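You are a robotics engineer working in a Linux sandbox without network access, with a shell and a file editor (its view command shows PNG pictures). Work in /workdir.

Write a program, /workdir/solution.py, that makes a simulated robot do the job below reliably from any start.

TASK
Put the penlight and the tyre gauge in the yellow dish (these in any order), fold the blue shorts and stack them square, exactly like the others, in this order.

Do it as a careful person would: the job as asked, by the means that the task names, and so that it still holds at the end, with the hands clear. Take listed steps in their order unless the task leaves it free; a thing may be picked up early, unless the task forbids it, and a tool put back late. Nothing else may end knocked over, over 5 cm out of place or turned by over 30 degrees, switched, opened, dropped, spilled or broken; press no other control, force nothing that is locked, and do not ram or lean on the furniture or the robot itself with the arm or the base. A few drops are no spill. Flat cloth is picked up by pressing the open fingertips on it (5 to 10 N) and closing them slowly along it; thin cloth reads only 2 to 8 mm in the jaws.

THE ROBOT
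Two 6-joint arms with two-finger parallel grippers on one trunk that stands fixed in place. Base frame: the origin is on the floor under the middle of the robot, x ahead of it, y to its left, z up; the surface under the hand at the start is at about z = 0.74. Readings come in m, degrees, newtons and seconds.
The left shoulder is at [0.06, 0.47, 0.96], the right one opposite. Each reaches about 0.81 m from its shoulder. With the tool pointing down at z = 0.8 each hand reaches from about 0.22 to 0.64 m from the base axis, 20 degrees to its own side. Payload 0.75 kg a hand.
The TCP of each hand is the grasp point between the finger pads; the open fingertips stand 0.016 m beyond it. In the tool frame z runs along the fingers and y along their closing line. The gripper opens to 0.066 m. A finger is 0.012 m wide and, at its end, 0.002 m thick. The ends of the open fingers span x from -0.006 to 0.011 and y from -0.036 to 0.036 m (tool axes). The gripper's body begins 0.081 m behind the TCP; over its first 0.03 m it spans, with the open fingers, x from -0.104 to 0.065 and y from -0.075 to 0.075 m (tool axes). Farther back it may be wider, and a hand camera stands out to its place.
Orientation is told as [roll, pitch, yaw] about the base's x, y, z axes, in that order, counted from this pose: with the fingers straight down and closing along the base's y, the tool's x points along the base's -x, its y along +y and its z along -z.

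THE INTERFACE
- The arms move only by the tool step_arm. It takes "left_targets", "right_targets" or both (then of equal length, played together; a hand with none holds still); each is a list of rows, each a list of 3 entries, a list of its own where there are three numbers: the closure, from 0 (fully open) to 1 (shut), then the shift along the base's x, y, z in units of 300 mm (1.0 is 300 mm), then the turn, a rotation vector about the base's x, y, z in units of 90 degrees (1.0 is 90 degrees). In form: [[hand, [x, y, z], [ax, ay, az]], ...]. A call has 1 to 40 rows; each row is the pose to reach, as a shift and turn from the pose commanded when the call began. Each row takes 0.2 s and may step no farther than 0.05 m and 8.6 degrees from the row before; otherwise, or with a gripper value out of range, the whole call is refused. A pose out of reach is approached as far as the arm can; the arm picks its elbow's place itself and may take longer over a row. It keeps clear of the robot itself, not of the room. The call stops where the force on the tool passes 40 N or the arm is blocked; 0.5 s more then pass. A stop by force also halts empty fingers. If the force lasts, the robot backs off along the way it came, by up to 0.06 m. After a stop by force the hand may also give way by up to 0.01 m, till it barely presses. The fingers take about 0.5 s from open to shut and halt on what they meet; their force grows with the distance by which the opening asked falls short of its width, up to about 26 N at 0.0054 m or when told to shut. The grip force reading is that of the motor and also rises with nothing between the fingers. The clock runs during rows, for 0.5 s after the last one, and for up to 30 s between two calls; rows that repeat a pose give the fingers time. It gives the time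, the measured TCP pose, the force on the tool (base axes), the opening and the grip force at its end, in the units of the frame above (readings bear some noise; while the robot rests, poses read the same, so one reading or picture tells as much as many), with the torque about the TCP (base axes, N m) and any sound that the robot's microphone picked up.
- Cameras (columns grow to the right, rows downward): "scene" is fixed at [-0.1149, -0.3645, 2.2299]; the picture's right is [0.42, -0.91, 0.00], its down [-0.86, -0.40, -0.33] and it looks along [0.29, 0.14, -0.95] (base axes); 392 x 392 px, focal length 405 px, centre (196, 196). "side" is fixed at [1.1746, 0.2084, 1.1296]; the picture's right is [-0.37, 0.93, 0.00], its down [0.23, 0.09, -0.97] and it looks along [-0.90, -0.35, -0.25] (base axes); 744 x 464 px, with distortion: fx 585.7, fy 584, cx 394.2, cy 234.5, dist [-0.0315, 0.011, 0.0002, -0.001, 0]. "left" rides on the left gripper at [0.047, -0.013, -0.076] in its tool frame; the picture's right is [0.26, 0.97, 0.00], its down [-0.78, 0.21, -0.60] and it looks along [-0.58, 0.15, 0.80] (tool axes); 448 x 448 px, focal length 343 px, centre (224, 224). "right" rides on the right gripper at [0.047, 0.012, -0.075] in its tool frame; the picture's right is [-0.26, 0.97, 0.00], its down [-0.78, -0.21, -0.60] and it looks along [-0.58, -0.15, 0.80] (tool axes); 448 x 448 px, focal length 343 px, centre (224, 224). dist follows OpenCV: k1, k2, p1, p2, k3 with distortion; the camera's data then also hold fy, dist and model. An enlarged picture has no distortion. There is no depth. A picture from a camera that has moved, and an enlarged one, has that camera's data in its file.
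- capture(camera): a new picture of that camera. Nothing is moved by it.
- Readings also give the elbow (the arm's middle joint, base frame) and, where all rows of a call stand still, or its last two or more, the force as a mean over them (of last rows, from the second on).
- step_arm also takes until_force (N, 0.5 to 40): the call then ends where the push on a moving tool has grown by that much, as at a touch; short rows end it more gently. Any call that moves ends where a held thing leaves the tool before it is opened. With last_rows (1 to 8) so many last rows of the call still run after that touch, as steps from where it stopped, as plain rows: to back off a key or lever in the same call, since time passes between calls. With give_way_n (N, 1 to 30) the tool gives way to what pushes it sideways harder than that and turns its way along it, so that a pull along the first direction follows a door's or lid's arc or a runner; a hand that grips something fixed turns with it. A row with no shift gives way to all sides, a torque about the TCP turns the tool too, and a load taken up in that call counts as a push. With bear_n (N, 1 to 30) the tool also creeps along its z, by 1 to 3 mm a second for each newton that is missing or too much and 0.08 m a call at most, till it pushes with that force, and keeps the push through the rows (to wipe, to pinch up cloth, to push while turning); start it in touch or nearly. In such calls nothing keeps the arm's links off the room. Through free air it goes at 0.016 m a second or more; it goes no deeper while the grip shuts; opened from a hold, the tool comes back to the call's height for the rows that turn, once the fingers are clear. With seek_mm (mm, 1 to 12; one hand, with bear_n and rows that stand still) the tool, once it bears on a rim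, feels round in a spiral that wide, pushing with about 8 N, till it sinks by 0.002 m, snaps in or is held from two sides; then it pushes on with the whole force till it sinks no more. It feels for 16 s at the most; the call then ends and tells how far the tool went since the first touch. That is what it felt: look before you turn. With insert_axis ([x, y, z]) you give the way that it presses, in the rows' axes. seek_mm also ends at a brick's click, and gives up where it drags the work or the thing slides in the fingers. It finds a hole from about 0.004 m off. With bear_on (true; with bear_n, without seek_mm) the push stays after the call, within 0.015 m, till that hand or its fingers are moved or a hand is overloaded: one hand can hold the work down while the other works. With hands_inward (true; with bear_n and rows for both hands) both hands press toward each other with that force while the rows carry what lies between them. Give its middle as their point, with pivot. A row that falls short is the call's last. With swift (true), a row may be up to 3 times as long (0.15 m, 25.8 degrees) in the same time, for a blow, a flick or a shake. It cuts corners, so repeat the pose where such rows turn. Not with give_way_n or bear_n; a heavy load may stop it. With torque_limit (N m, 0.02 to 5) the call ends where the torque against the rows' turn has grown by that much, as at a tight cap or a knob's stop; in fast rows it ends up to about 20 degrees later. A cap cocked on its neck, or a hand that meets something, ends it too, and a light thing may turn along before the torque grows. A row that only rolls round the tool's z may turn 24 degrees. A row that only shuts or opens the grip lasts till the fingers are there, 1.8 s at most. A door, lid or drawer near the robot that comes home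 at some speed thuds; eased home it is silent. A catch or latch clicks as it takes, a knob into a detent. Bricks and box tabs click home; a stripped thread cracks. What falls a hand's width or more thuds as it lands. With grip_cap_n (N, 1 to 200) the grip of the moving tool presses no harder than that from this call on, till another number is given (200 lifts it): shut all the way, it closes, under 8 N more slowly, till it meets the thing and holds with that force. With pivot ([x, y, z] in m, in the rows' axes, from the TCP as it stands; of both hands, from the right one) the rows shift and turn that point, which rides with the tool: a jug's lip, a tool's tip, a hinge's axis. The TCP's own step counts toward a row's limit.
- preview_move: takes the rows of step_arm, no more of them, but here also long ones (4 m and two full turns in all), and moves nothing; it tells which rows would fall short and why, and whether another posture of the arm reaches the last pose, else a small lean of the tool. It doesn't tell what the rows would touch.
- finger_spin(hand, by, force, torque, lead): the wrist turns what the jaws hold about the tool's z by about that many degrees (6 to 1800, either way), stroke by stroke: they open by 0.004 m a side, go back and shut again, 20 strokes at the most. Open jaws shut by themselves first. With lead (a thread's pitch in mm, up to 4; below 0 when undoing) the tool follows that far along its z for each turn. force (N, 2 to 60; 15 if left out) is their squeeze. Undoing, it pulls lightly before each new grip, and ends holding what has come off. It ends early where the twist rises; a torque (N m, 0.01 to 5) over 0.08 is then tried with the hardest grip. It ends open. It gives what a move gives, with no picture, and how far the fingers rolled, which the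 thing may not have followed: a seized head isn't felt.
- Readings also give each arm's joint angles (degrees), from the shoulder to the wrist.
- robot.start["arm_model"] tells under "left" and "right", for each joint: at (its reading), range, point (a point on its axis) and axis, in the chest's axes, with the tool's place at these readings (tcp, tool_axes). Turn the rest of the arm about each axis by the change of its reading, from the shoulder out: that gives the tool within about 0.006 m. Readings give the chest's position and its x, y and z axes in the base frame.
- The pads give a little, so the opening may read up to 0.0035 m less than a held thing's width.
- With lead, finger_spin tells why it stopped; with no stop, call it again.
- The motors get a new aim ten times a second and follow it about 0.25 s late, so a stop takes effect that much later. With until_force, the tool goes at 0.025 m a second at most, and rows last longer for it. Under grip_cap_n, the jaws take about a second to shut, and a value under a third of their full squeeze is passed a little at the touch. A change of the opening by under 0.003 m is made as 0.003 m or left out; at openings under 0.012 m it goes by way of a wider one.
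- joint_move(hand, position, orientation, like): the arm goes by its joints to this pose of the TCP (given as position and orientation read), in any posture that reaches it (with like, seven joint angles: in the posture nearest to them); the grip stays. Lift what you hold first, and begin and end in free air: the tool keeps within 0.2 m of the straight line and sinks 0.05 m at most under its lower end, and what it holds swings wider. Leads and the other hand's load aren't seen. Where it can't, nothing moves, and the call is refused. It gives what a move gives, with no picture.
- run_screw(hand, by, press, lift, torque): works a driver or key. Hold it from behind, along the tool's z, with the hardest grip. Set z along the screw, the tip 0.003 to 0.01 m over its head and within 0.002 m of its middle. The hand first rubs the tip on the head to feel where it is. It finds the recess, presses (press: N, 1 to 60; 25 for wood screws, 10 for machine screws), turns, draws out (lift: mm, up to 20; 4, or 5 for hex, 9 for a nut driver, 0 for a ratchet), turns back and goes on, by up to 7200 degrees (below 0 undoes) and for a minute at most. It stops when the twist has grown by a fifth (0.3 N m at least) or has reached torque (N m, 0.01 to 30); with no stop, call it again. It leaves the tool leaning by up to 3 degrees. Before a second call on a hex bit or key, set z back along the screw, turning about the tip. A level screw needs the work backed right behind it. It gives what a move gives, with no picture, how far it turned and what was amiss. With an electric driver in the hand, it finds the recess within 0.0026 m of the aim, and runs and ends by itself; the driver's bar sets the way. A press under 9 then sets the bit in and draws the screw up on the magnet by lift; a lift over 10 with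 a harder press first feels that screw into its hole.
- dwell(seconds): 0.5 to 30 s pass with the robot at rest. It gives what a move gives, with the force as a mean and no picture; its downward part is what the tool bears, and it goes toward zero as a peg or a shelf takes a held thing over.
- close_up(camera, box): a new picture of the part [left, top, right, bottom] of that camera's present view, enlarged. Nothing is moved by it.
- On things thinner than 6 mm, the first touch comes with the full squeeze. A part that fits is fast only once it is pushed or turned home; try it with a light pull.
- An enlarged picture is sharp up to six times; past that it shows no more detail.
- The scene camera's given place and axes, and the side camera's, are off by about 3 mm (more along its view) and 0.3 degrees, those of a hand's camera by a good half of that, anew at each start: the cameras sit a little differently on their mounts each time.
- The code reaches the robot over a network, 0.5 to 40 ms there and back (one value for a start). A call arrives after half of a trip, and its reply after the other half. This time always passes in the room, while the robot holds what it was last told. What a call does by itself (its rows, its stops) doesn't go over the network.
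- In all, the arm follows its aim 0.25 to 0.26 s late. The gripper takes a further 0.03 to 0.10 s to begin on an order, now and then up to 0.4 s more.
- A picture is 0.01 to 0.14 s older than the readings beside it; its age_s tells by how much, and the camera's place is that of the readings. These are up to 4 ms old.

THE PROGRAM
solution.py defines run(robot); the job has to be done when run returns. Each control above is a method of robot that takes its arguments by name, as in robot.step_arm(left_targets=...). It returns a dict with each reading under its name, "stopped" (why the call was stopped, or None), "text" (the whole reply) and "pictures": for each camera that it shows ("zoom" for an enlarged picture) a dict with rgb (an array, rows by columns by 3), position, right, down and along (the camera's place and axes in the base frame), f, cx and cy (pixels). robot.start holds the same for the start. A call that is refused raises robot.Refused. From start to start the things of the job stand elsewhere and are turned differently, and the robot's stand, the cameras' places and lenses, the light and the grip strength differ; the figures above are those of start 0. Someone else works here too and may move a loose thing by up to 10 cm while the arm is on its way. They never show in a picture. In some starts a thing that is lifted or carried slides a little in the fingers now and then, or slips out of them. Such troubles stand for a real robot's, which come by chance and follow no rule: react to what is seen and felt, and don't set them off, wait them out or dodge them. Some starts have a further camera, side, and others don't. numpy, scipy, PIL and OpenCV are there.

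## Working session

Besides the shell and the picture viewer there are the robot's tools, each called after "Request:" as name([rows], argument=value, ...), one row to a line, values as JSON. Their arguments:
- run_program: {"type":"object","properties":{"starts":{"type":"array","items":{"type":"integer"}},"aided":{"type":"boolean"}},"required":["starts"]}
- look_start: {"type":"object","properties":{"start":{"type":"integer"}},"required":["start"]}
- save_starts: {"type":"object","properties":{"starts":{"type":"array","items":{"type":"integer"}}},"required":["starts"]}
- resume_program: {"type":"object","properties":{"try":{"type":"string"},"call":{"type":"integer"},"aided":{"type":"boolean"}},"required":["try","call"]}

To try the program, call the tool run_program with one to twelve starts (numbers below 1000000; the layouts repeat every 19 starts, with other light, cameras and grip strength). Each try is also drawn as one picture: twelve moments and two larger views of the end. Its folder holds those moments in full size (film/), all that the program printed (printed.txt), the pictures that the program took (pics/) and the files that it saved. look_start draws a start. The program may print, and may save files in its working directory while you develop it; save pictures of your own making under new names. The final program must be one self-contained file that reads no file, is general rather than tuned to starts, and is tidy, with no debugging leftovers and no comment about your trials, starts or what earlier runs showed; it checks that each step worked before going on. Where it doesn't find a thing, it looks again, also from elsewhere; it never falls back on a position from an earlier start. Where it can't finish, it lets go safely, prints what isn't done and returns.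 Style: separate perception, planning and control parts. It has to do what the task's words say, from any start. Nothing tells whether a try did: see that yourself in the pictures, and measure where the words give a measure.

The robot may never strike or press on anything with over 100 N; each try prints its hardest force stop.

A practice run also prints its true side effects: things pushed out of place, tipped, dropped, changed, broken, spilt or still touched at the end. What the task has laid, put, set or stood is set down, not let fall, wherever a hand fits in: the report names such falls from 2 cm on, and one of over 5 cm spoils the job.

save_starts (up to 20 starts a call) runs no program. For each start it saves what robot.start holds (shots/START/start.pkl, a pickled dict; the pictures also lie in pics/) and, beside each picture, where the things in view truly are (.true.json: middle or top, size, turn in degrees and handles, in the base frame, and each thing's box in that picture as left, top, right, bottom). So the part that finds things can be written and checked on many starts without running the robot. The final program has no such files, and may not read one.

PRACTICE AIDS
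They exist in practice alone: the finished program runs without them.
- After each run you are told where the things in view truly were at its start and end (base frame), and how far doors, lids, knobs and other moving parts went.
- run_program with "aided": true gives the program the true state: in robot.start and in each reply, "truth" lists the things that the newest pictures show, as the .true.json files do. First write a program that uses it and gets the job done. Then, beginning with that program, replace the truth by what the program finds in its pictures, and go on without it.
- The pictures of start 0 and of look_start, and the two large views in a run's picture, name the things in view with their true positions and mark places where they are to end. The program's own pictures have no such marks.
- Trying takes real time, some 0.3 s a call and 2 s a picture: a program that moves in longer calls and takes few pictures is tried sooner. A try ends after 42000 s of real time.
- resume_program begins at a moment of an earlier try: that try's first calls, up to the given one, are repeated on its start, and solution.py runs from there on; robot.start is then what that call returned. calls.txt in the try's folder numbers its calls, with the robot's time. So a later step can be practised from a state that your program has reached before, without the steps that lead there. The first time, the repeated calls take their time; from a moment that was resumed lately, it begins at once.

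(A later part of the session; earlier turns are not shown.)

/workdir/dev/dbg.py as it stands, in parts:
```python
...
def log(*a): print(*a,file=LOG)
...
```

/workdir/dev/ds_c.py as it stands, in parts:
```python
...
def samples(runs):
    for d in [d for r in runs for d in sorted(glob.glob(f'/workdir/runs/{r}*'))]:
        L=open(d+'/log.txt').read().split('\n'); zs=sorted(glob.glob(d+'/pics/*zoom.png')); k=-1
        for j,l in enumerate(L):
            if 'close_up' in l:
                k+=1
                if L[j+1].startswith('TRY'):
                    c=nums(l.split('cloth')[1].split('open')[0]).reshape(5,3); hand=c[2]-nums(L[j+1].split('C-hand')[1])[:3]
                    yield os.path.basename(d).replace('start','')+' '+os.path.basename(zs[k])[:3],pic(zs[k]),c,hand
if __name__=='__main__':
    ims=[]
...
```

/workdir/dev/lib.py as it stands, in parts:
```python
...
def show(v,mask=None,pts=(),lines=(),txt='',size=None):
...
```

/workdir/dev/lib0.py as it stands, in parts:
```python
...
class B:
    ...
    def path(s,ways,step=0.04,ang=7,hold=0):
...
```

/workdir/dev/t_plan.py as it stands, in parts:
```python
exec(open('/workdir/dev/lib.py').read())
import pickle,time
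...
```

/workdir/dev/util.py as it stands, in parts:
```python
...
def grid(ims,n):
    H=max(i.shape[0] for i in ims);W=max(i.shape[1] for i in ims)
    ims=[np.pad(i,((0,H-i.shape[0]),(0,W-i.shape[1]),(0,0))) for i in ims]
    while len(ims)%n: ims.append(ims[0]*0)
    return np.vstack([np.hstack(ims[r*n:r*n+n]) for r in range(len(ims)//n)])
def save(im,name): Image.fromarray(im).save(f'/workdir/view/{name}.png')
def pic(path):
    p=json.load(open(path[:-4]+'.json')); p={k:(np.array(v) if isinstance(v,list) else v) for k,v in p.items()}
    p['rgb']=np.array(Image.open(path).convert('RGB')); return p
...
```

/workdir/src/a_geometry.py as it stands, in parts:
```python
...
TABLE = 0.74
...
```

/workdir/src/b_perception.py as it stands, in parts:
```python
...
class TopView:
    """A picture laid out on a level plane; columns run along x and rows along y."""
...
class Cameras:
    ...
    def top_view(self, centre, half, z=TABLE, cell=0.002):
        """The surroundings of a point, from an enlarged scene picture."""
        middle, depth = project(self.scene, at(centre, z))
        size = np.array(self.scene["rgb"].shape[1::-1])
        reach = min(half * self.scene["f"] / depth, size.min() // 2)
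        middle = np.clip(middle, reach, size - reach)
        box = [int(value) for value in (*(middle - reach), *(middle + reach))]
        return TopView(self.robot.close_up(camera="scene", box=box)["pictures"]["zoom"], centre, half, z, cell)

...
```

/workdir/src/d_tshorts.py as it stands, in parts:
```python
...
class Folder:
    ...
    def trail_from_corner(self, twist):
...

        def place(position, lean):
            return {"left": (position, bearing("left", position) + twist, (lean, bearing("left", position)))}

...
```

Request:
run_program(starts=[38,39,40,41,42,43,45,46,47,51,54,56], aided=true)

```text
start 38: the program ran to its end; ended at 267 s after 187 calls; force stops 0; side effects: none; picture: runs/022_start38/film.png
truly, at the start (base frame, m): penlight middle [0.282, 0.1, 0.751], turned -90.0 degrees; yellow dish inside top [0.32, -0.67, 0.744], turned -90.0 degrees; tyre gauge middle [0.343, 0.278, 0.749], turned -22.0 degrees; blue shorts middle [0.521, 0.103, 0.777], its own corners (two of the hem, then the upper outer ends) [[0.509, 0.058, 0.745], [0.639, 0.064, 0.745], [0.64, 0.168, 0.75], [0.493, 0.197, 0.746]], the middle of its top edge [0.597, 0.122, 0.745], 18% lying open; grey laundry tray middle [0.542, 0.109, 0.762], turned -1.0 degrees
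truly, at the end (base frame, m): penlight middle [0.302, -0.665, 0.755], turned 92.0 degrees; yellow dish inside top [0.32, -0.67, 0.744], turned -90.0 degrees; tyre gauge middle [0.336, -0.67, 0.753], turned 93.0 degrees; blue shorts middle [0.694, -0.562, 0.777], its own corners (two of the hem, then the upper outer ends) [[0.674, -0.77, 0.774], [0.751, -0.46, 0.741], [0.84, -0.446, 0.741], [0.796, -0.704, 0.793]], the middle of its top edge [0.808, -0.518, 0.781], 40% lying open; yellow dish middle [0.32, -0.67, 0.752], turned -90.0 degrees

start 39: the program ran to its end; ended at 276 s after 203 calls; force stops 0; side effects: none; picture: runs/022_start39/film.png
truly, at the start (base frame, m): penlight middle [0.301, 0.319, 0.751], turned 115.0 degrees; yellow dish inside top [0.27, -0.32, 0.744], turned -90.0 degrees; tyre gauge middle [0.29, 0.574, 0.749], turned 156.0 degrees; blue shorts middle [0.513, 0.505, 0.777], its own corners (two of the hem, then the upper outer ends) [[0.5, 0.46, 0.745], [0.63, 0.462, 0.745], [0.635, 0.566, 0.75], [0.488, 0.6, 0.746]], the middle of its top edge [0.59, 0.521, 0.745], 18% lying open; grey laundry tray middle [0.534, 0.51, 0.762], turned -3.0 degrees; yellow dish middle [0.27, -0.32, 0.752], turned -90.0 degrees; folded blue shorts middle [0.534, -0.274, 0.764], turned -92.0 degrees; folded blue shorts middle [0.525, -0.272, 0.748], turned -95.0 degrees
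truly, at the end (base frame, m): penlight middle [0.253, -0.308, 0.755], turned 84.0 degrees; yellow dish inside top [0.27, -0.32, 0.744], turned -90.0 degrees; tyre gauge middle [0.287, -0.314, 0.753], turned 83.0 degrees; blue shorts middle [0.411, 0.137, 0.751], its own corners (two of the hem, then the upper outer ends) [[0.532, 0.044, 0.742], [0.532, -0.117, 0.774], [0.471, 0.31, 0.748], [0.408, 0.332, 0.763]], the middle of its top edge [0.305, 0.346, 0.742], 51% lying open
ERR Setback('the shorts are not halved neatly')

start 40: the program ran to its end; ended at 279 s after 204 calls; force stops 0; side effects: none; picture: runs/022_start40/film.png
truly, at the start (base frame, m): penlight middle [0.461, 0.478, 0.751], turned 80.0 degrees; yellow dish inside top [0.42, -0.37, 0.744], turned -90.0 degrees; tyre gauge middle [0.399, 0.481, 0.749], turned -108.0 degrees; blue shorts middle [0.644, 0.415, 0.777], its own corners (two of the hem, then the upper outer ends) [[0.632, 0.37, 0.745], [0.762, 0.375, 0.745], [0.764, 0.48, 0.75], [0.617, 0.51, 0.746]], the middle of its top edge [0.72, 0.434, 0.745], 18% lying open; grey laundry tray middle [0.665, 0.421, 0.762], turned -2.0 degrees; yellow dish middle [0.42, -0.37, 0.752], turned -90.0 degrees
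truly, at the end (base frame, m): penlight middle [0.397, -0.373, 0.755], turned -92.0 degrees; yellow dish inside top [0.42, -0.37, 0.744], turned -90.0 degrees; tyre gauge middle [0.431, -0.356, 0.753], turned 90.0 degrees; blue shorts middle [0.528, 0.017, 0.755], its own corners (two of the hem, then the upper outer ends) [[0.672, -0.043, 0.741], [0.627, -0.225, 0.75], [0.554, 0.121, 0.741], [0.552, 0.211, 0.75]], the middle of its top edge [0.407, 0.241, 0.742], 53% lying open
ERR Setback('the shorts are not halved neatly')

start 41: the program ran to its end; ended at 313 s after 239 calls; force stops 0; side effects: none; picture: runs/022_start41/film.png
truly, at the start (base frame, m): penlight middle [0.283, 0.304, 0.751], turned 177.0 degrees; yellow dish inside top [0.27, -0.52, 0.744], turned -90.0 degrees; tyre gauge middle [0.39, 0.041, 0.749], turned -26.0 degrees; blue shorts middle [0.49, 0.247, 0.777], its own corners (two of the hem, then the upper outer ends) [[0.488, 0.2, 0.745], [0.614, 0.232, 0.745], [0.594, 0.335, 0.75], [0.444, 0.333, 0.746]], the middle of its top edge [0.561, 0.28, 0.745], 18% lying open; grey laundry tray middle [0.509, 0.257, 0.762], turned 10.0 degrees
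truly, at the end (base frame, m): penlight middle [0.219, -0.503, 0.755], turned -110.0 degrees; yellow dish inside top [0.24, -0.5, 0.744], turned -113.0 degrees; tyre gauge middle [0.255, -0.503, 0.753], turned 66.0 degrees; blue shorts middle [0.494, -0.542, 0.753], its own corners (two of the hem, then the upper outer ends) [[0.539, -0.664, 0.742], [0.564, -0.692, 0.747], [0.617, -0.524, 0.745], [0.645, -0.55, 0.783]], the middle of its top edge [0.631, -0.407, 0.747], 29% lying open; folded blue shorts middle [0.3, -0.811, 0.764], turned -106.0 degrees; folded blue shorts middle [0.304, -0.792, 0.703], turned -106.0 degrees; yellow dish middle [0.24, -0.5, 0.752], turned -113.0 degrees

start 42: the program ran to its end; ended at 262 s after 187 calls; force stops 0; side effects: none; picture: runs/022_start42/film.png
truly, at the start (base frame, m): penlight middle [0.352, 0.516, 0.751], turned 118.0 degrees; yellow dish inside top [0.37, -0.42, 0.744], turned -90.0 degrees; tyre gauge middle [0.527, 0.224, 0.749], turned -26.0 degrees; blue shorts middle [0.59, 0.456, 0.777], its own corners (two of the hem, then the upper outer ends) [[0.587, 0.41, 0.745], [0.714, 0.441, 0.745], [0.694, 0.544, 0.75], [0.544, 0.543, 0.746]], the middle of its top edge [0.66, 0.49, 0.745], 18% lying open; grey laundry tray middle [0.609, 0.466, 0.762], turned 10.0 degrees
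truly, at the end (base frame, m): penlight middle [0.344, -0.409, 0.755], turned 93.0 degrees; yellow dish inside top [0.369, -0.42, 0.744], turned -90.0 degrees; tyre gauge middle [0.378, -0.422, 0.753], turned -90.0 degrees; blue shorts middle [0.715, -0.313, 0.771], its own corners (two of the hem, then the upper outer ends) [[0.709, -0.456, 0.778], [0.662, -0.289, 0.742], [0.894, -0.167, 0.763], [0.804, -0.475, 0.79]], the middle of its top edge [0.851, -0.318, 0.767], 39% lying open

start 43: the program ran to its end; ended at 128 s after 107 calls; force stops 0; side effects: penlight was let fall 5 cm into its place; picture: runs/022_start43/film.png
truly, at the start (base frame, m): penlight middle [0.288, 0.385, 0.751], turned 64.0 degrees; yellow dish inside top [0.27, -0.42, 0.744], turned -90.0 degrees; tyre gauge middle [0.374, 0.292, 0.749], turned 168.0 degrees; blue shorts middle [0.468, 0.465, 0.777], its own corners (two of the hem, then the upper outer ends) [[0.458, 0.42, 0.745], [0.588, 0.431, 0.745], [0.585, 0.535, 0.75], [0.437, 0.558, 0.746]], the middle of its top edge [0.543, 0.487, 0.745], 18% lying open; grey laundry tray middle [0.489, 0.472, 0.762], turned 1.0 degrees; folded blue shorts middle [0.504, -0.313, 0.764], turned -65.0 degrees; folded blue shorts middle [0.487, -0.301, 0.748], turned -68.0 degrees
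truly, at the end (base frame, m): penlight middle [0.209, -0.167, 0.751], turned -98.0 degrees; yellow dish inside top [0.27, -0.42, 0.744], turned -90.0 degrees; tyre gauge middle [0.374, 0.292, 0.749], turned 168.0 degrees; blue shorts middle [0.468, 0.465, 0.777], its own corners (two of the hem, then the upper outer ends) [[0.458, 0.42, 0.745], [0.588, 0.431, 0.745], [0.585, 0.535, 0.75], [0.437, 0.558, 0.746]], the middle of its top edge [0.543, 0.487, 0.745], 18% lying open; yellow dish middle [0.27, -0.42, 0.752], turned -90.0 degrees; folded blue shorts middle [0.504, -0.313, 0.764], turned -65.0 degrees; folded blue shorts middle [0.487, -0.301, 0.748], turned -68.0 degrees
ERR Setback('the penlight does not get into the dish')

start 45: the program ran to its end; ended at 270 s after 199 calls; force stops 0; side effects: none; picture: runs/022_start45/film.png
truly, at the start (base frame, m): penlight middle [0.384, 0.471, 0.751], turned -126.0 degrees; yellow dish inside top [0.37, -0.52, 0.744], turned -90.0 degrees; tyre gauge middle [0.381, 0.287, 0.749], turned 149.0 degrees; blue shorts middle [0.6, 0.296, 0.777], its own corners (two of the hem, then the upper outer ends) [[0.58, 0.254, 0.745], [0.709, 0.236, 0.745], [0.73, 0.338, 0.75], [0.59, 0.394, 0.746]], the middle of its top edge [0.678, 0.3, 0.745], 18% lying open; grey laundry tray middle [0.621, 0.298, 0.762], turned -12.0 degrees
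truly, at the end (base frame, m): penlight middle [0.35, -0.529, 0.755], turned -89.0 degrees; yellow dish inside top [0.37, -0.52, 0.744], turned -90.0 degrees; tyre gauge middle [0.383, -0.526, 0.753], turned -90.0 degrees; blue shorts middle [0.431, -0.034, 0.751], its own corners (two of the hem, then the upper outer ends) [[0.569, -0.245, 0.753], [0.565, -0.262, 0.742], [0.498, 0.096, 0.777], [0.473, 0.1, 0.764]], the middle of its top edge [0.343, 0.085, 0.747], 41% lying open; yellow dish middle [0.37, -0.52, 0.752], turned -90.0 degrees
ERR Setback('the shorts are not halved neatly')

start 46: the program ran to its end; ended at 256 s after 182 calls; force stops 0; side effects: none; picture: runs/022_start46/film.png
truly, at the start (base frame, m): penlight middle [0.439, 0.425, 0.751], turned 111.0 degrees; yellow dish inside top [0.42, -0.37, 0.744], turned -90.0 degrees; tyre gauge middle [0.399, 0.305, 0.749], turned 105.0 degrees; blue shorts middle [0.621, 0.473, 0.777], its own corners (two of the hem, then the upper outer ends) [[0.609, 0.428, 0.745], [0.74, 0.432, 0.745], [0.742, 0.537, 0.75], [0.594, 0.567, 0.746]], the middle of its top edge [0.697, 0.49, 0.745], 18% lying open; grey laundry tray middle [0.642, 0.478, 0.762], turned -2.0 degrees
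truly, at the end (base frame, m): penlight middle [0.395, -0.354, 0.755], turned 89.0 degrees; yellow dish inside top [0.419, -0.37, 0.744], turned -90.0 degrees; tyre gauge middle [0.43, -0.356, 0.753], turned 87.0 degrees; blue shorts middle [0.691, -0.318, 0.781], its own corners (two of the hem, then the upper outer ends) [[0.67, -0.396, 0.774], [0.7, -0.434, 0.779], [0.826, -0.278, 0.773], [0.804, -0.377, 0.803]], the middle of its top edge [0.762, -0.209, 0.773], 28% lying open

start 47: the program ran to its end; ended at 232 s after 180 calls; force stops 0; side effects: none; picture: runs/022_start47/film.png
truly, at the start (base frame, m): penlight middle [0.248, 0.442, 0.751], turned -69.0 degrees; yellow dish inside top [0.27, -0.42, 0.744], turned -90.0 degrees; tyre gauge middle [0.27, 0.209, 0.749], turned -80.0 degrees; blue shorts middle [0.475, 0.473, 0.777], its own corners (two of the hem, then the upper outer ends) [[0.458, 0.43, 0.745], [0.588, 0.419, 0.745], [0.603, 0.522, 0.75], [0.46, 0.57, 0.746]], the middle of its top edge [0.553, 0.482, 0.745], 18% lying open; grey laundry tray middle [0.497, 0.476, 0.762], turned -9.0 degrees; folded blue shorts middle [0.497, -0.328, 0.764], turned -109.0 degrees; folded blue shorts middle [0.5, -0.315, 0.748], turned -111.0 degrees
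truly, at the end (base frame, m): penlight middle [0.25, -0.408, 0.755], turned 91.0 degrees; yellow dish inside top [0.27, -0.42, 0.744], turned -90.0 degrees; tyre gauge middle [0.283, -0.425, 0.753], turned -88.0 degrees; blue shorts middle [0.405, 0.117, 0.752], its own corners (two of the hem, then the upper outer ends) [[0.562, -0.03, 0.742], [0.49, -0.152, 0.755], [0.433, 0.309, 0.742], [0.442, 0.347, 0.768]], the middle of its top edge [0.276, 0.301, 0.77], 50% lying open; yellow dish middle [0.27, -0.42, 0.752], turned -90.0 degrees
ERR Setback('the shorts are not halved neatly')

start 51: the program ran to its end; ended at 235 s after 161 calls; force stops 0; side effects: none; picture: runs/022_start51/film.png
truly, at the start (base frame, m): penlight middle [0.425, 0.517, 0.751], turned -106.0 degrees; yellow dish inside top [0.42, -0.37, 0.744], turned -90.0 degrees; tyre gauge middle [0.37, 0.393, 0.749], turned 66.0 degrees; blue shorts middle [0.624, 0.47, 0.777], its own corners (two of the hem, then the upper outer ends) [[0.609, 0.426, 0.745], [0.74, 0.422, 0.745], [0.748, 0.526, 0.75], [0.603, 0.566, 0.746]], the middle of its top edge [0.701, 0.483, 0.745], 18% lying open; yellow dish middle [0.42, -0.37, 0.752], turned -90.0 degrees; grey laundry tray middle [0.645, 0.475, 0.762], turned -6.0 degrees; folded blue shorts middle [0.681, -0.302, 0.764], turned -103.0 degrees
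truly, at the end (base frame, m): penlight middle [0.397, -0.36, 0.755], turned 88.0 degrees; yellow dish inside top [0.42, -0.37, 0.744], turned -90.0 degrees; tyre gauge middle [0.431, -0.376, 0.753], turned -89.0 degrees; blue shorts middle [0.696, -0.223, 0.779], its own corners (two of the hem, then the upper outer ends) [[0.642, -0.285, 0.774], [0.824, -0.219, 0.774], [0.782, -0.15, 0.748], [0.799, -0.332, 0.792]], the middle of its top edge [0.763, -0.166, 0.822], 35% lying open

start 54: the program ran to its end; ended at 271 s after 197 calls; force stops 0; side effects: none; picture: runs/022_start54/film.png
truly, at the start (base frame, m): penlight middle [0.319, 0.287, 0.751], turned 78.0 degrees; yellow dish inside top [0.32, -0.47, 0.744], turned -90.0 degrees; tyre gauge middle [0.319, 0.458, 0.749], turned 155.0 degrees; blue shorts middle [0.55, 0.32, 0.777], its own corners (two of the hem, then the upper outer ends) [[0.558, 0.274, 0.745], [0.674, 0.333, 0.745], [0.632, 0.429, 0.75], [0.486, 0.394, 0.746]], the middle of its top edge [0.612, 0.368, 0.745], 18% lying open; grey laundry tray middle [0.567, 0.334, 0.762], turned 23.0 degrees
truly, at the end (base frame, m): penlight middle [0.299, -0.45, 0.755], turned 95.0 degrees; yellow dish inside top [0.32, -0.47, 0.744], turned -90.0 degrees; tyre gauge middle [0.334, -0.447, 0.753], turned 93.0 degrees; blue shorts middle [0.514, -0.481, 0.776], its own corners (two of the hem, then the upper outer ends) [[0.631, -0.574, 0.774], [0.642, -0.576, 0.781], [0.649, -0.465, 0.774], [0.642, -0.491, 0.797]], the middle of its top edge [0.598, -0.333, 0.77], 29% lying open; yellow dish middle [0.32, -0.47, 0.752], turned -90.0 degrees

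start 56: the program ran to its end; ended at 395 s after 266 calls; force stops 0; side effects: none; picture: runs/022_start56/film.png
truly, at the start (base frame, m): penlight middle [0.245, 0.14, 0.751], turned 156.0 degrees; yellow dish inside top [0.27, -0.62, 0.744], turned -90.0 degrees; tyre gauge middle [0.244, 0.372, 0.749], turned 61.0 degrees; blue shorts middle [0.448, 0.265, 0.777], its own corners (two of the hem, then the upper outer ends) [[0.432, 0.221, 0.745], [0.563, 0.217, 0.745], [0.572, 0.321, 0.75], [0.427, 0.361, 0.746]], the middle of its top edge [0.525, 0.278, 0.745], 18% lying open; grey laundry tray middle [0.469, 0.269, 0.762], turned -6.0 degrees
truly, at the end (base frame, m): penlight middle [0.29, -0.635, 0.755], turned -90.0 degrees; yellow dish inside top [0.27, -0.62, 0.744], turned -90.0 degrees; tyre gauge middle [0.249, -0.622, 0.753], turned 94.0 degrees; blue shorts middle [0.664, -0.528, 0.774], its own corners (two of the hem, then the upper outer ends) [[0.655, -0.721, 0.786], [0.673, -0.506, 0.747], [0.824, -0.396, 0.741], [0.725, -0.626, 0.793]], the middle of its top edge [0.773, -0.456, 0.79], 39% lying open; yellow dish middle [0.27, -0.62, 0.752], turned -90.0 degrees
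```

```bash
cd /workdir && cat > dev/stages.py <<'E'
# stages.py RUN size stage... : top views of the scene zooms that belong to given stages, one row per start
exec(open('/workdir/dev/lib.py').read())
def pics_of(d):
    "(call number, camera, file) for each picture that the program took"
    L=open(d+'/log.txt').read().split('\n'); fs=[f for f in sorted(glob.glob(d+'/pics/*.png')) if not os.path.basename(f).startswith('000')]
    out=[]; stage='start'; last=''
    for i,l in enumerate(L):
        if l.startswith('STAGE'): stage=l.split()[1]
        m=re.match(r'#(\d+) (capture|close_up) (\w+)',l)
        if m: out.append(dict(n=int(m[1]),cam='zoom' if m[2]=='close_up' else m[3],stage=stage,file=fs[len(out)],after=last,next=L[i+1],line=l))
        m=re.match(r'#\d+ \[[^\]]*\] (\S+)',l)
        if m: last=m[1]
    return out
def runs(r): return [d for x in r.split(',') for d in sorted(glob.glob(f'/workdir/runs/{x}' if 'start' in x else f'/workdir/runs/{x}*'))]
def zoom_view(p,half=None,z=TABLE+0.005,cell=0.002):
    c=p['position']+(lambda d:d*(z-p['position'][2])/d[2])(p['along']+(p['rgb'].shape[1]/2-p['cx'])/p['f']*p['right']+(p['rgb'].shape[0]/2-p['cy'])/p['f']*p['down'])
    return TopView(p,c[:2],half or 0.33,z,cell)
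if __name__=='__main__':
    S=int(sys.argv[2]); ncol=int(sys.argv[3]); ims=[]
    for d in runs(sys.argv[1]):
        P=pics_of(d); row=[]
        for spec in sys.argv[4:]:
            st,cam,k=spec.split(':'); sel=[q for q in P if q['stage']==st and q['cam']==cam]
            try: q=sel[int(k)]
            except IndexError: row.append(np.zeros((S,S,3),np.uint8)); continue
            p=pic(q['file']); t=f"{d.split('start')[1]} {st} #{q['n']}"
            if cam=='zoom': row.append(show(zoom_view(p),txt=t,size=S))
            else:
                i=cv2.resize(p['rgb'],(S,S),interpolation=cv2.INTER_AREA); i=np.clip(i*(245/max(np.percentile(i,98),120)),0,255).astype(np.uint8); cv2.putText(i,t,(2,12),0,0.42,(255,0,0),1); row.append(i)
        if any(r.any() for r in row): ims+=row
    save(grid(ims,ncol),'a')
E
python3 dev/stages.py 022 250 6 hung:zoom:-1 halved:zoom:0
```

```text
(no output)
```

View /workdir/view/a.png

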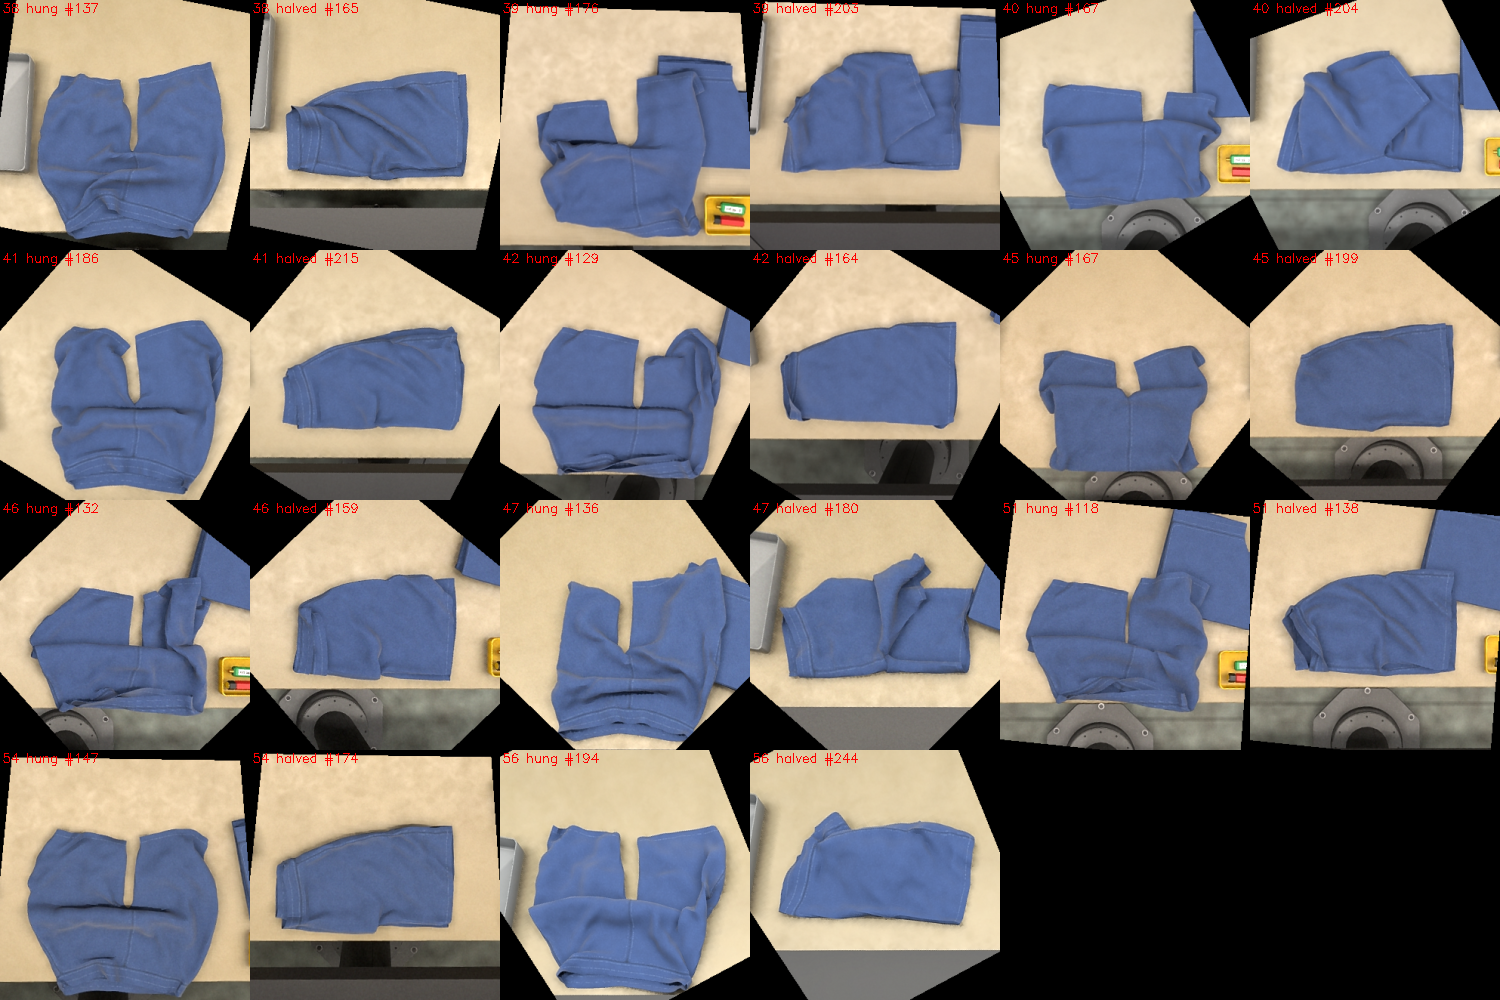

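```bash
cd /workdir && python3 dev/stages.py 022 250 6 packed:zoom:0 packed:zoom:1
```

```text
(no output)
```

View /workdir/view/a.png

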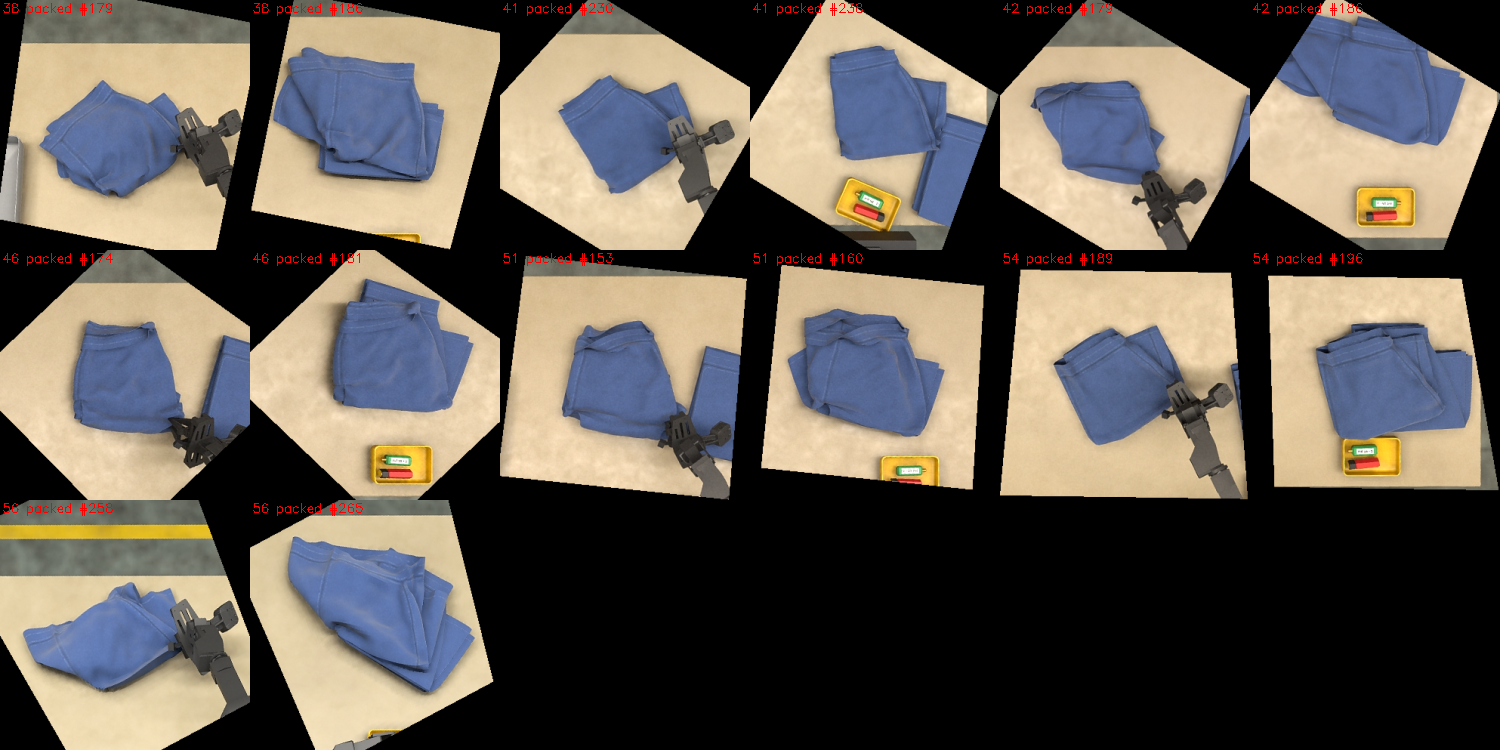

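```bash
cd /workdir && for s in 38 41 42 46 51 54 56; do echo == $s; sed -n '/STAGE halved/,$p' runs/022_start$s/log.txt | grep  "press<\|pinch<fold\|fit_garm\|plan_tow\|tow<main\|settle<tow\|towed\|>>\|stretch<" | sed 's/ rt[0-9]*//; s/Frame(origin=array//' | cut -c1-200 | awk '/stretch</{l=$0;next}{if(l)print l; l=""; print}'; done
```

```text
== 38
   = fit_garment (F([0.282 0.161] -93.3), 0.006)
#169 [229.4] press<pinch | l [ 0.285 -0.104  0.761] e[4 4 9] F[ 0 -3 18] o0.0556 g1 y-3 t17 | r [ 0.511 -0.111  0.763] e[ 1 -5 10] F[-6 -5 16] o0.0554 g0 y-3 t1
#171 [232.7] pinch<fold_across | l [ 0.28  -0.086  0.761] e[  1  13 -26] F[ 3 -9  0] o0.0047 g32 y-3 t15 | r [ 0.499 -0.119  0.763] e[ -9  -6 -25] F[5 6 1] o0.0036 g33 y-3 t3
#173 [237.8] stretch<fold_across | l [0.482 0.014 1.02 ] e[ -3  -4 -40] F[  6 -11   0] o0.0047 g33 y-90 t32 | r [ 0.482 -0.224  1.035] e[ -4   6 -26] F[6 8 2] o0.0034 g33 y-88 t4
   = plan_tow (F([ 0.555 -0.025] 30.0), [[0.768, -0.413], [0.758, -0.599], [0.677, -0.723], [0.528, -0.738]])
#175 [245.3] tow<main | l [ 0.566 -0.025  0.766] e[-5  4 -6] F[-5  4  6] o0.0047 g32 y-61 t39 | r [ 0.678 -0.238  0.763] e[-12  -2  -9] F[-8  0  2] o0.0034 g33 y-59 t28
#180 [255.1] tow<main | r [ 0.676 -0.242  0.786] e[-14  -6 -45] F[-1  1 -2] o0.0034 g33 y-60 t25
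#181 [255.8] tow<main | r [ 0.681 -0.24   0.82 ] e[-14  -6 -46] F[ 0  0 -2] o0.0034 g33 y-60 t25
#182 [261.5] tow<main | r [ 0.528 -0.736  0.79 ] e[  0   2 -17] F[ 6 -1  2] o0.0034 g33 y-93 t2
STAGE towed ([ 0.534, -0.487]), angle=np.float64(-4.138469771792558))
== 41
   = fit_garment (F([0.264 0.179] -93.0), 0.010)
#219 [277.4] press<pinch | l [ 0.284 -0.092  0.765] e[ 3  1 13] F[-5 10 17] o0.056 g2 y-3 t12 | r [ 0.495 -0.092  0.758] e[-2  3  4] F[-7 -7 17] o0.0564 g0 y-4 t1
#221 [280.9] pinch<fold_across | l [ 0.279 -0.079  0.765] e[ -1   8 -23] F[ 3 -8  3] o0.003 g32 y-3 t11 | r [ 0.485 -0.097  0.76 ] e[ -8   0 -28] F[6 6 3] o0.0062 g28 y-3 t2
#224 [286.4] stretch<fold_across | l [0.475 0.032 1.026] e[ -3  -5 -35] F[  6 -11   1] o0.0028 g33 y-90 t27 | r [ 0.473 -0.21   1.025] e[ -5  10 -33] F[6 8 1] o0.0058 g26 y-90 t3
   = plan_tow (F([ 0.482 -0.004] 28.0), [[0.642, -0.371], [0.63, -0.517], [0.55, -0.64], [0.403, -0.669]])
#226 [293.3] tow<main | l [ 0.49  -0.004  0.761] e[ -8   4 -11] F[-5  5  2] o0.0028 g33 y-63 t19 | r [ 0.604 -0.214  0.766] e[-8  9 -6] F[-8 -2  9] o0.0056 g25 y-62 t10
#231 [302.1] tow<main | r [ 0.596 -0.221  0.783] e[-17   1 -44] F[ 3  2 -1] o0.0056 g25 y-62 t7
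#232 [302.8] tow<main | r [ 0.615 -0.214  0.847] e[ -8   2 -19] F[-8 -4  0] o0.0056 g25 y-62 t9
#233 [303.5] tow<main | r [ 0.607 -0.218  0.812] e[ -8   0 -29] F[6 2 0] o0.0056 g25 y-62 t8
#234 [308.5] tow<main | r [ 0.4   -0.661  0.788] e[ -3   8 -19] F[6 0 2] o0.0054 g25 y-93 t2
STAGE towed ([ 0.409, -0.414]), angle=np.float64(-3.9377726169103653))
== 42
   = fit_garment (F([0.337 0.267] -92.8), 0.008)
#168 [225.5] press<pinch | l [ 0.347 -0.005  0.76 ] e[2 3 9] F[-3  6 12] o0.0562 g0 y-3 t37 | r [ 0.551 -0.017  0.76 ] e[-2 -3 13] F[-5 -6  6] o0.0564 g0 y18 t28
#169 [226.4] press<pinch | l [ 0.348 -0.005  0.76 ] e[2 2 9] F[-2  6 12] o0.0562 g0 y-3 t37 | r [ 0.553 -0.015  0.759] e[ 1  0 19] F[-6 -6 10] o0.0564 g0 y17 t29
#171 [229.5] pinch<fold_across | l [0.344 0.003 0.766] e[ -1   6 -19] F[ 4 -5 -2] o0.0065 g24 y-3 t36 | r [ 0.543 -0.021  0.763] e[ -8  -4 -23] F[ 6  7 -2] o0.0036 g29 y18 t26
#173 [234.5] stretch<fold_across | l [0.542 0.091 1.03 ] e[ -4 -14 -31] F[  8 -10   1] o0.0047 g19 y-91 t27 | r [ 0.543 -0.108  1.04 ] e[ -3  15 -20] F[ 7 11  2] o0.0036 g30 y-69 t23
   = plan_tow (F([0.671 0.108] -3.7), [[0.75, -0.3], [0.77, -0.466], [0.652, -0.508], [0.557, -0.496]])
#175 [242.0] tow<main | l [0.675 0.092 0.769] e[-7 -3 -3] F[-8  4  3] o0.0031 g29 y-95 t44 | r [ 0.662 -0.104  0.773] e[-7  0  1] F[-7 -2  2] o0.0036 g29 y-74 t40
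#180 [250.9] tow<main | r [ 0.66  -0.108  0.79 ] e[ -9  -3 -30] F[ 3  2 -2] o0.0036 g29 y-74 t38
#181 [251.6] tow<main | r [ 0.664 -0.106  0.818] e[ -9  -4 -34] F[-2  1 -2] o0.0036 g29 y-74 t37
#182 [256.9] tow<main | r [ 0.554 -0.494  0.802] e[-3  2 -5] F[8 1 1] o0.0036 g29 y-76 t1
STAGE towed ([ 0.597, -0.287]), angle=np.float64(-13.973885604679396))
== 46
   = fit_garment (F([0.373 0.25 ] -92.8), 0.012)
#163 [219.3] press<pinch | l [ 0.378 -0.062  0.763] e[ 4  0 15] F[-4  5 14] o0.0558 g0 y-2 t41 | r [ 0.604 -0.072  0.758] e[-1 -3 12] F[-4 -4  8] o0.0563 g0 y13 t32
#165 [222.2] pinch<fold_across | l [ 0.372 -0.053  0.765] e[ -1   5 -19] F[ 3 -6  0] o0.0071 g21 y-4 t40 | r [ 0.596 -0.076  0.764] e[ -7  -4 -21] F[ 5  5 -3] o0.0061 g13 y13 t30
#168 [228.4] stretch<fold_across | l [0.585 0.05  1.027] e[ -2 -12 -34] F[ 7 -8  0] o0.0063 g18 y-91 t42 | r [ 0.588 -0.18   1.039] e[  0  10 -21] F[8 8 0] o0.0054 g21 y-75 t23
   = plan_tow (F([0.67  0.106] 1.1), [[0.747, -0.29], [0.769, -0.425], [0.665, -0.457], [0.583, -0.448]])
#170 [235.6] tow<main | l [0.675 0.092 0.768] e[-8 -2 -4] F[-5  2  4] o0.0031 g23 y-90 t49 | r [ 0.678 -0.136  0.772] e[-9  0  0] F[-7 -3  2] o0.0054 g21 y-74 t39
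#175 [244.5] tow<main | r [ 0.676 -0.139  0.79 ] e[-11  -3 -32] F[ 1  1 -3] o0.0054 g20 y-74 t38
#176 [245.3] tow<main | r [ 0.681 -0.137  0.82 ] e[-10  -3 -34] F[ 0  0 -2] o0.0054 g20 y-74 t37
#177 [249.9] tow<main | r [ 0.58  -0.447  0.802] e[-3  1 -5] F[7 2 1] o0.0054 g20 y-78 t1
STAGE towed ([ 0.636, -0.21 ]), angle=np.float64(-15.426088566080779))
== 51
   = fit_garment (F([0.383 0.239] -91.6), 0.008)
#142 [197.5] press<pinch | l [ 0.386 -0.046  0.764] e[ 3  1 14] F[-4  7 13] o0.0563 g0 y-2 t33 | r [ 0.619 -0.045  0.761] e[ 4  4 18] F[-5 -6 13] o0.0561 g0 y23 t38
#144 [201.2] pinch<fold_across | l [ 0.379 -0.035  0.765] e[ -3   6 -21] F[ 3 -7 -1] o0.0042 g33 y-2 t32 | r [ 0.605 -0.052  0.762] e[ -6   0 -22] F[4 6 0] o0.0044 g25 y24 t35
#147 [207.0] stretch<fold_across | l [0.594 0.083 1.03 ] e[ -1 -11 -32] F[ 8 -8  0] o0.0038 g34 y-90 t42 | r [ 0.594 -0.173  1.031] e[ -1  11 -28] F[7 8 2] o0.0039 g24 y-65 t27
   = plan_tow (F([0.675 0.181] -6.1), [[0.741, -0.268], [0.76, -0.354], [0.637, -0.393], [0.54, -0.377]])
#149 [214.5] tow<main | l [0.68  0.166 0.767] e[-5 -2 -5] F[-9  3  2] o0.0036 g32 y-97 t34 | r [ 0.65  -0.088  0.769] e[-8 -1 -3] F[-6 -2  2] o0.0037 g22 y-71 t38
#154 [223.6] tow<main | r [ 0.649 -0.093  0.784] e[ -9  -6 -41] F[-1  1 -1] o0.0037 g23 y-71 t36
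#155 [224.3] tow<main | r [ 0.655 -0.09   0.82 ] e[ -7  -8 -44] F[-1 -1 -3] o0.0037 g23 y-71 t36
#156 [228.9] tow<main | r [ 0.538 -0.381  0.798] e[-2 -4 -9] F[8 2 2] o0.004 g24 y-74 t2
STAGE towed ([ 0.592, -0.114]), angle=np.float64(-13.703996054199933))
== 54
   = fit_garment (F([0.265 0.235] -91.6), 0.006)
#178 [234.0] press<pinch | l [ 0.29  -0.03   0.759] e[5 8 5] F[-2  6 12] o0.0554 g0 y-1 t12 | r [ 0.505 -0.034  0.762] e[ 5 -5 11] F[-5 -6 15] o0.0555 g0 y-1 t13
#180 [240.4] pinch<fold_across | l [ 0.285 -0.017  0.763] e[  0  13 -25] F[ 2 -5 -1] o0.007 g18 y-2 t11 | r [ 0.494 -0.044  0.763] e[ -5  -8 -25] F[6 8 0] o0.0078 g10 y-1 t11
#183 [246.2] stretch<fold_across | l [0.486 0.081 1.03 ] e[  0  -4 -31] F[  6 -10   1] o0.0065 g17 y-90 t17 | r [ 0.483 -0.148  1.03 ] e[ -3   4 -29] F[ 6 11  1] o0.0059 g15 y-88 t6
   = plan_tow (F([ 0.46  -0.004] 27.4), [[0.6, -0.333], [0.593, -0.45], [0.545, -0.558], [0.444, -0.629]])
#185 [252.9] tow<main | l [ 0.473 -0.002  0.771] e[-3  6 -1] F[-4  3  5] o0.0062 g16 y-63 t15 | r [ 0.575 -0.21   0.77 ] e[-6  2 -2] F[-8  1  4] o0.0044 g24 y-62 t9
#190 [261.8] tow<main | r [ 0.572 -0.223  0.786] e[-10 -10 -37] F[ 0  1 -3] o0.0042 g24 y-62 t6
#191 [262.5] tow<main | r [ 0.578 -0.215  0.822] e[-11 -10 -37] F[ 0  1 -3] o0.0042 g24 y-62 t6
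#192 [266.7] tow<main | r [ 0.45  -0.628  0.8  ] e[ 6  1 -7] F[7 3 8] o0.0049 g24 y-77 t2
STAGE towed ([ 0.386, -0.394]), angle=np.float64(11.037979632570057))
== 56
   = fit_garment (F([0.309 0.162] -97.7), 0.012)
#248 [359.6] press<pinch | l [ 0.313 -0.096  0.763] e[ 6  6 12] F[-3  9 16] o0.0549 g0 y-7 t20 | r [ 0.522 -0.122  0.76 ] e[ -2 -10   6] F[-8 -6 17] o0.056 g1 y-7 t1
#250 [362.8] pinch<fold_across | l [ 0.304 -0.078  0.761] e[ -3  14 -26] F[  3 -10   2] o0.0021 g31 y-8 t19 | r [ 0.508 -0.132  0.761] e[-10 -12 -27] F[7 6 2] o0.0038 g31 y-8 t4
#252 [367.6] stretch<fold_across | l [0.5   0.005 1.024] e[ -5  -4 -36] F[  6 -12   2] o0.0021 g31 y-89 t38 | r [ 0.5   -0.219  1.028] e[ -5   3 -32] F[ 7 10  1] o0.0035 g31 y-88 t2
   = plan_tow (F([ 0.584 -0.009] 30.0), [[0.769, -0.442], [0.744, -0.66], [0.594, -0.709], [0.475, -0.681]])
#254 [375.3] tow<main | l [ 0.596 -0.01   0.772] e[-4  3  0] F[-6  4 10] o0.0021 g31 y-60 t45 | r [ 0.703 -0.213  0.762] e[-10  -4 -10] F[-10  -1   5] o0.0035 g31 y-59 t38
#259 [383.8] tow<main | r [ 0.701 -0.22   0.784] e[-12 -12 -47] F[ 5  2 -2] o0.0035 g31 y-59 t36
#260 [384.5] tow<main | r [ 0.706 -0.218  0.817] e[-12 -15 -52] F[-2  0 -2] o0.0035 g31 y-60 t35
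#261 [390.9] tow<main | r [ 0.479 -0.688  0.797] e[  4  -8 -10] F[10 -2  7] o0.0046 g31 y-107 t1
STAGE towed ([ 0.54 , -0.452]), angle=np.float64(-18.81325287775303))
```

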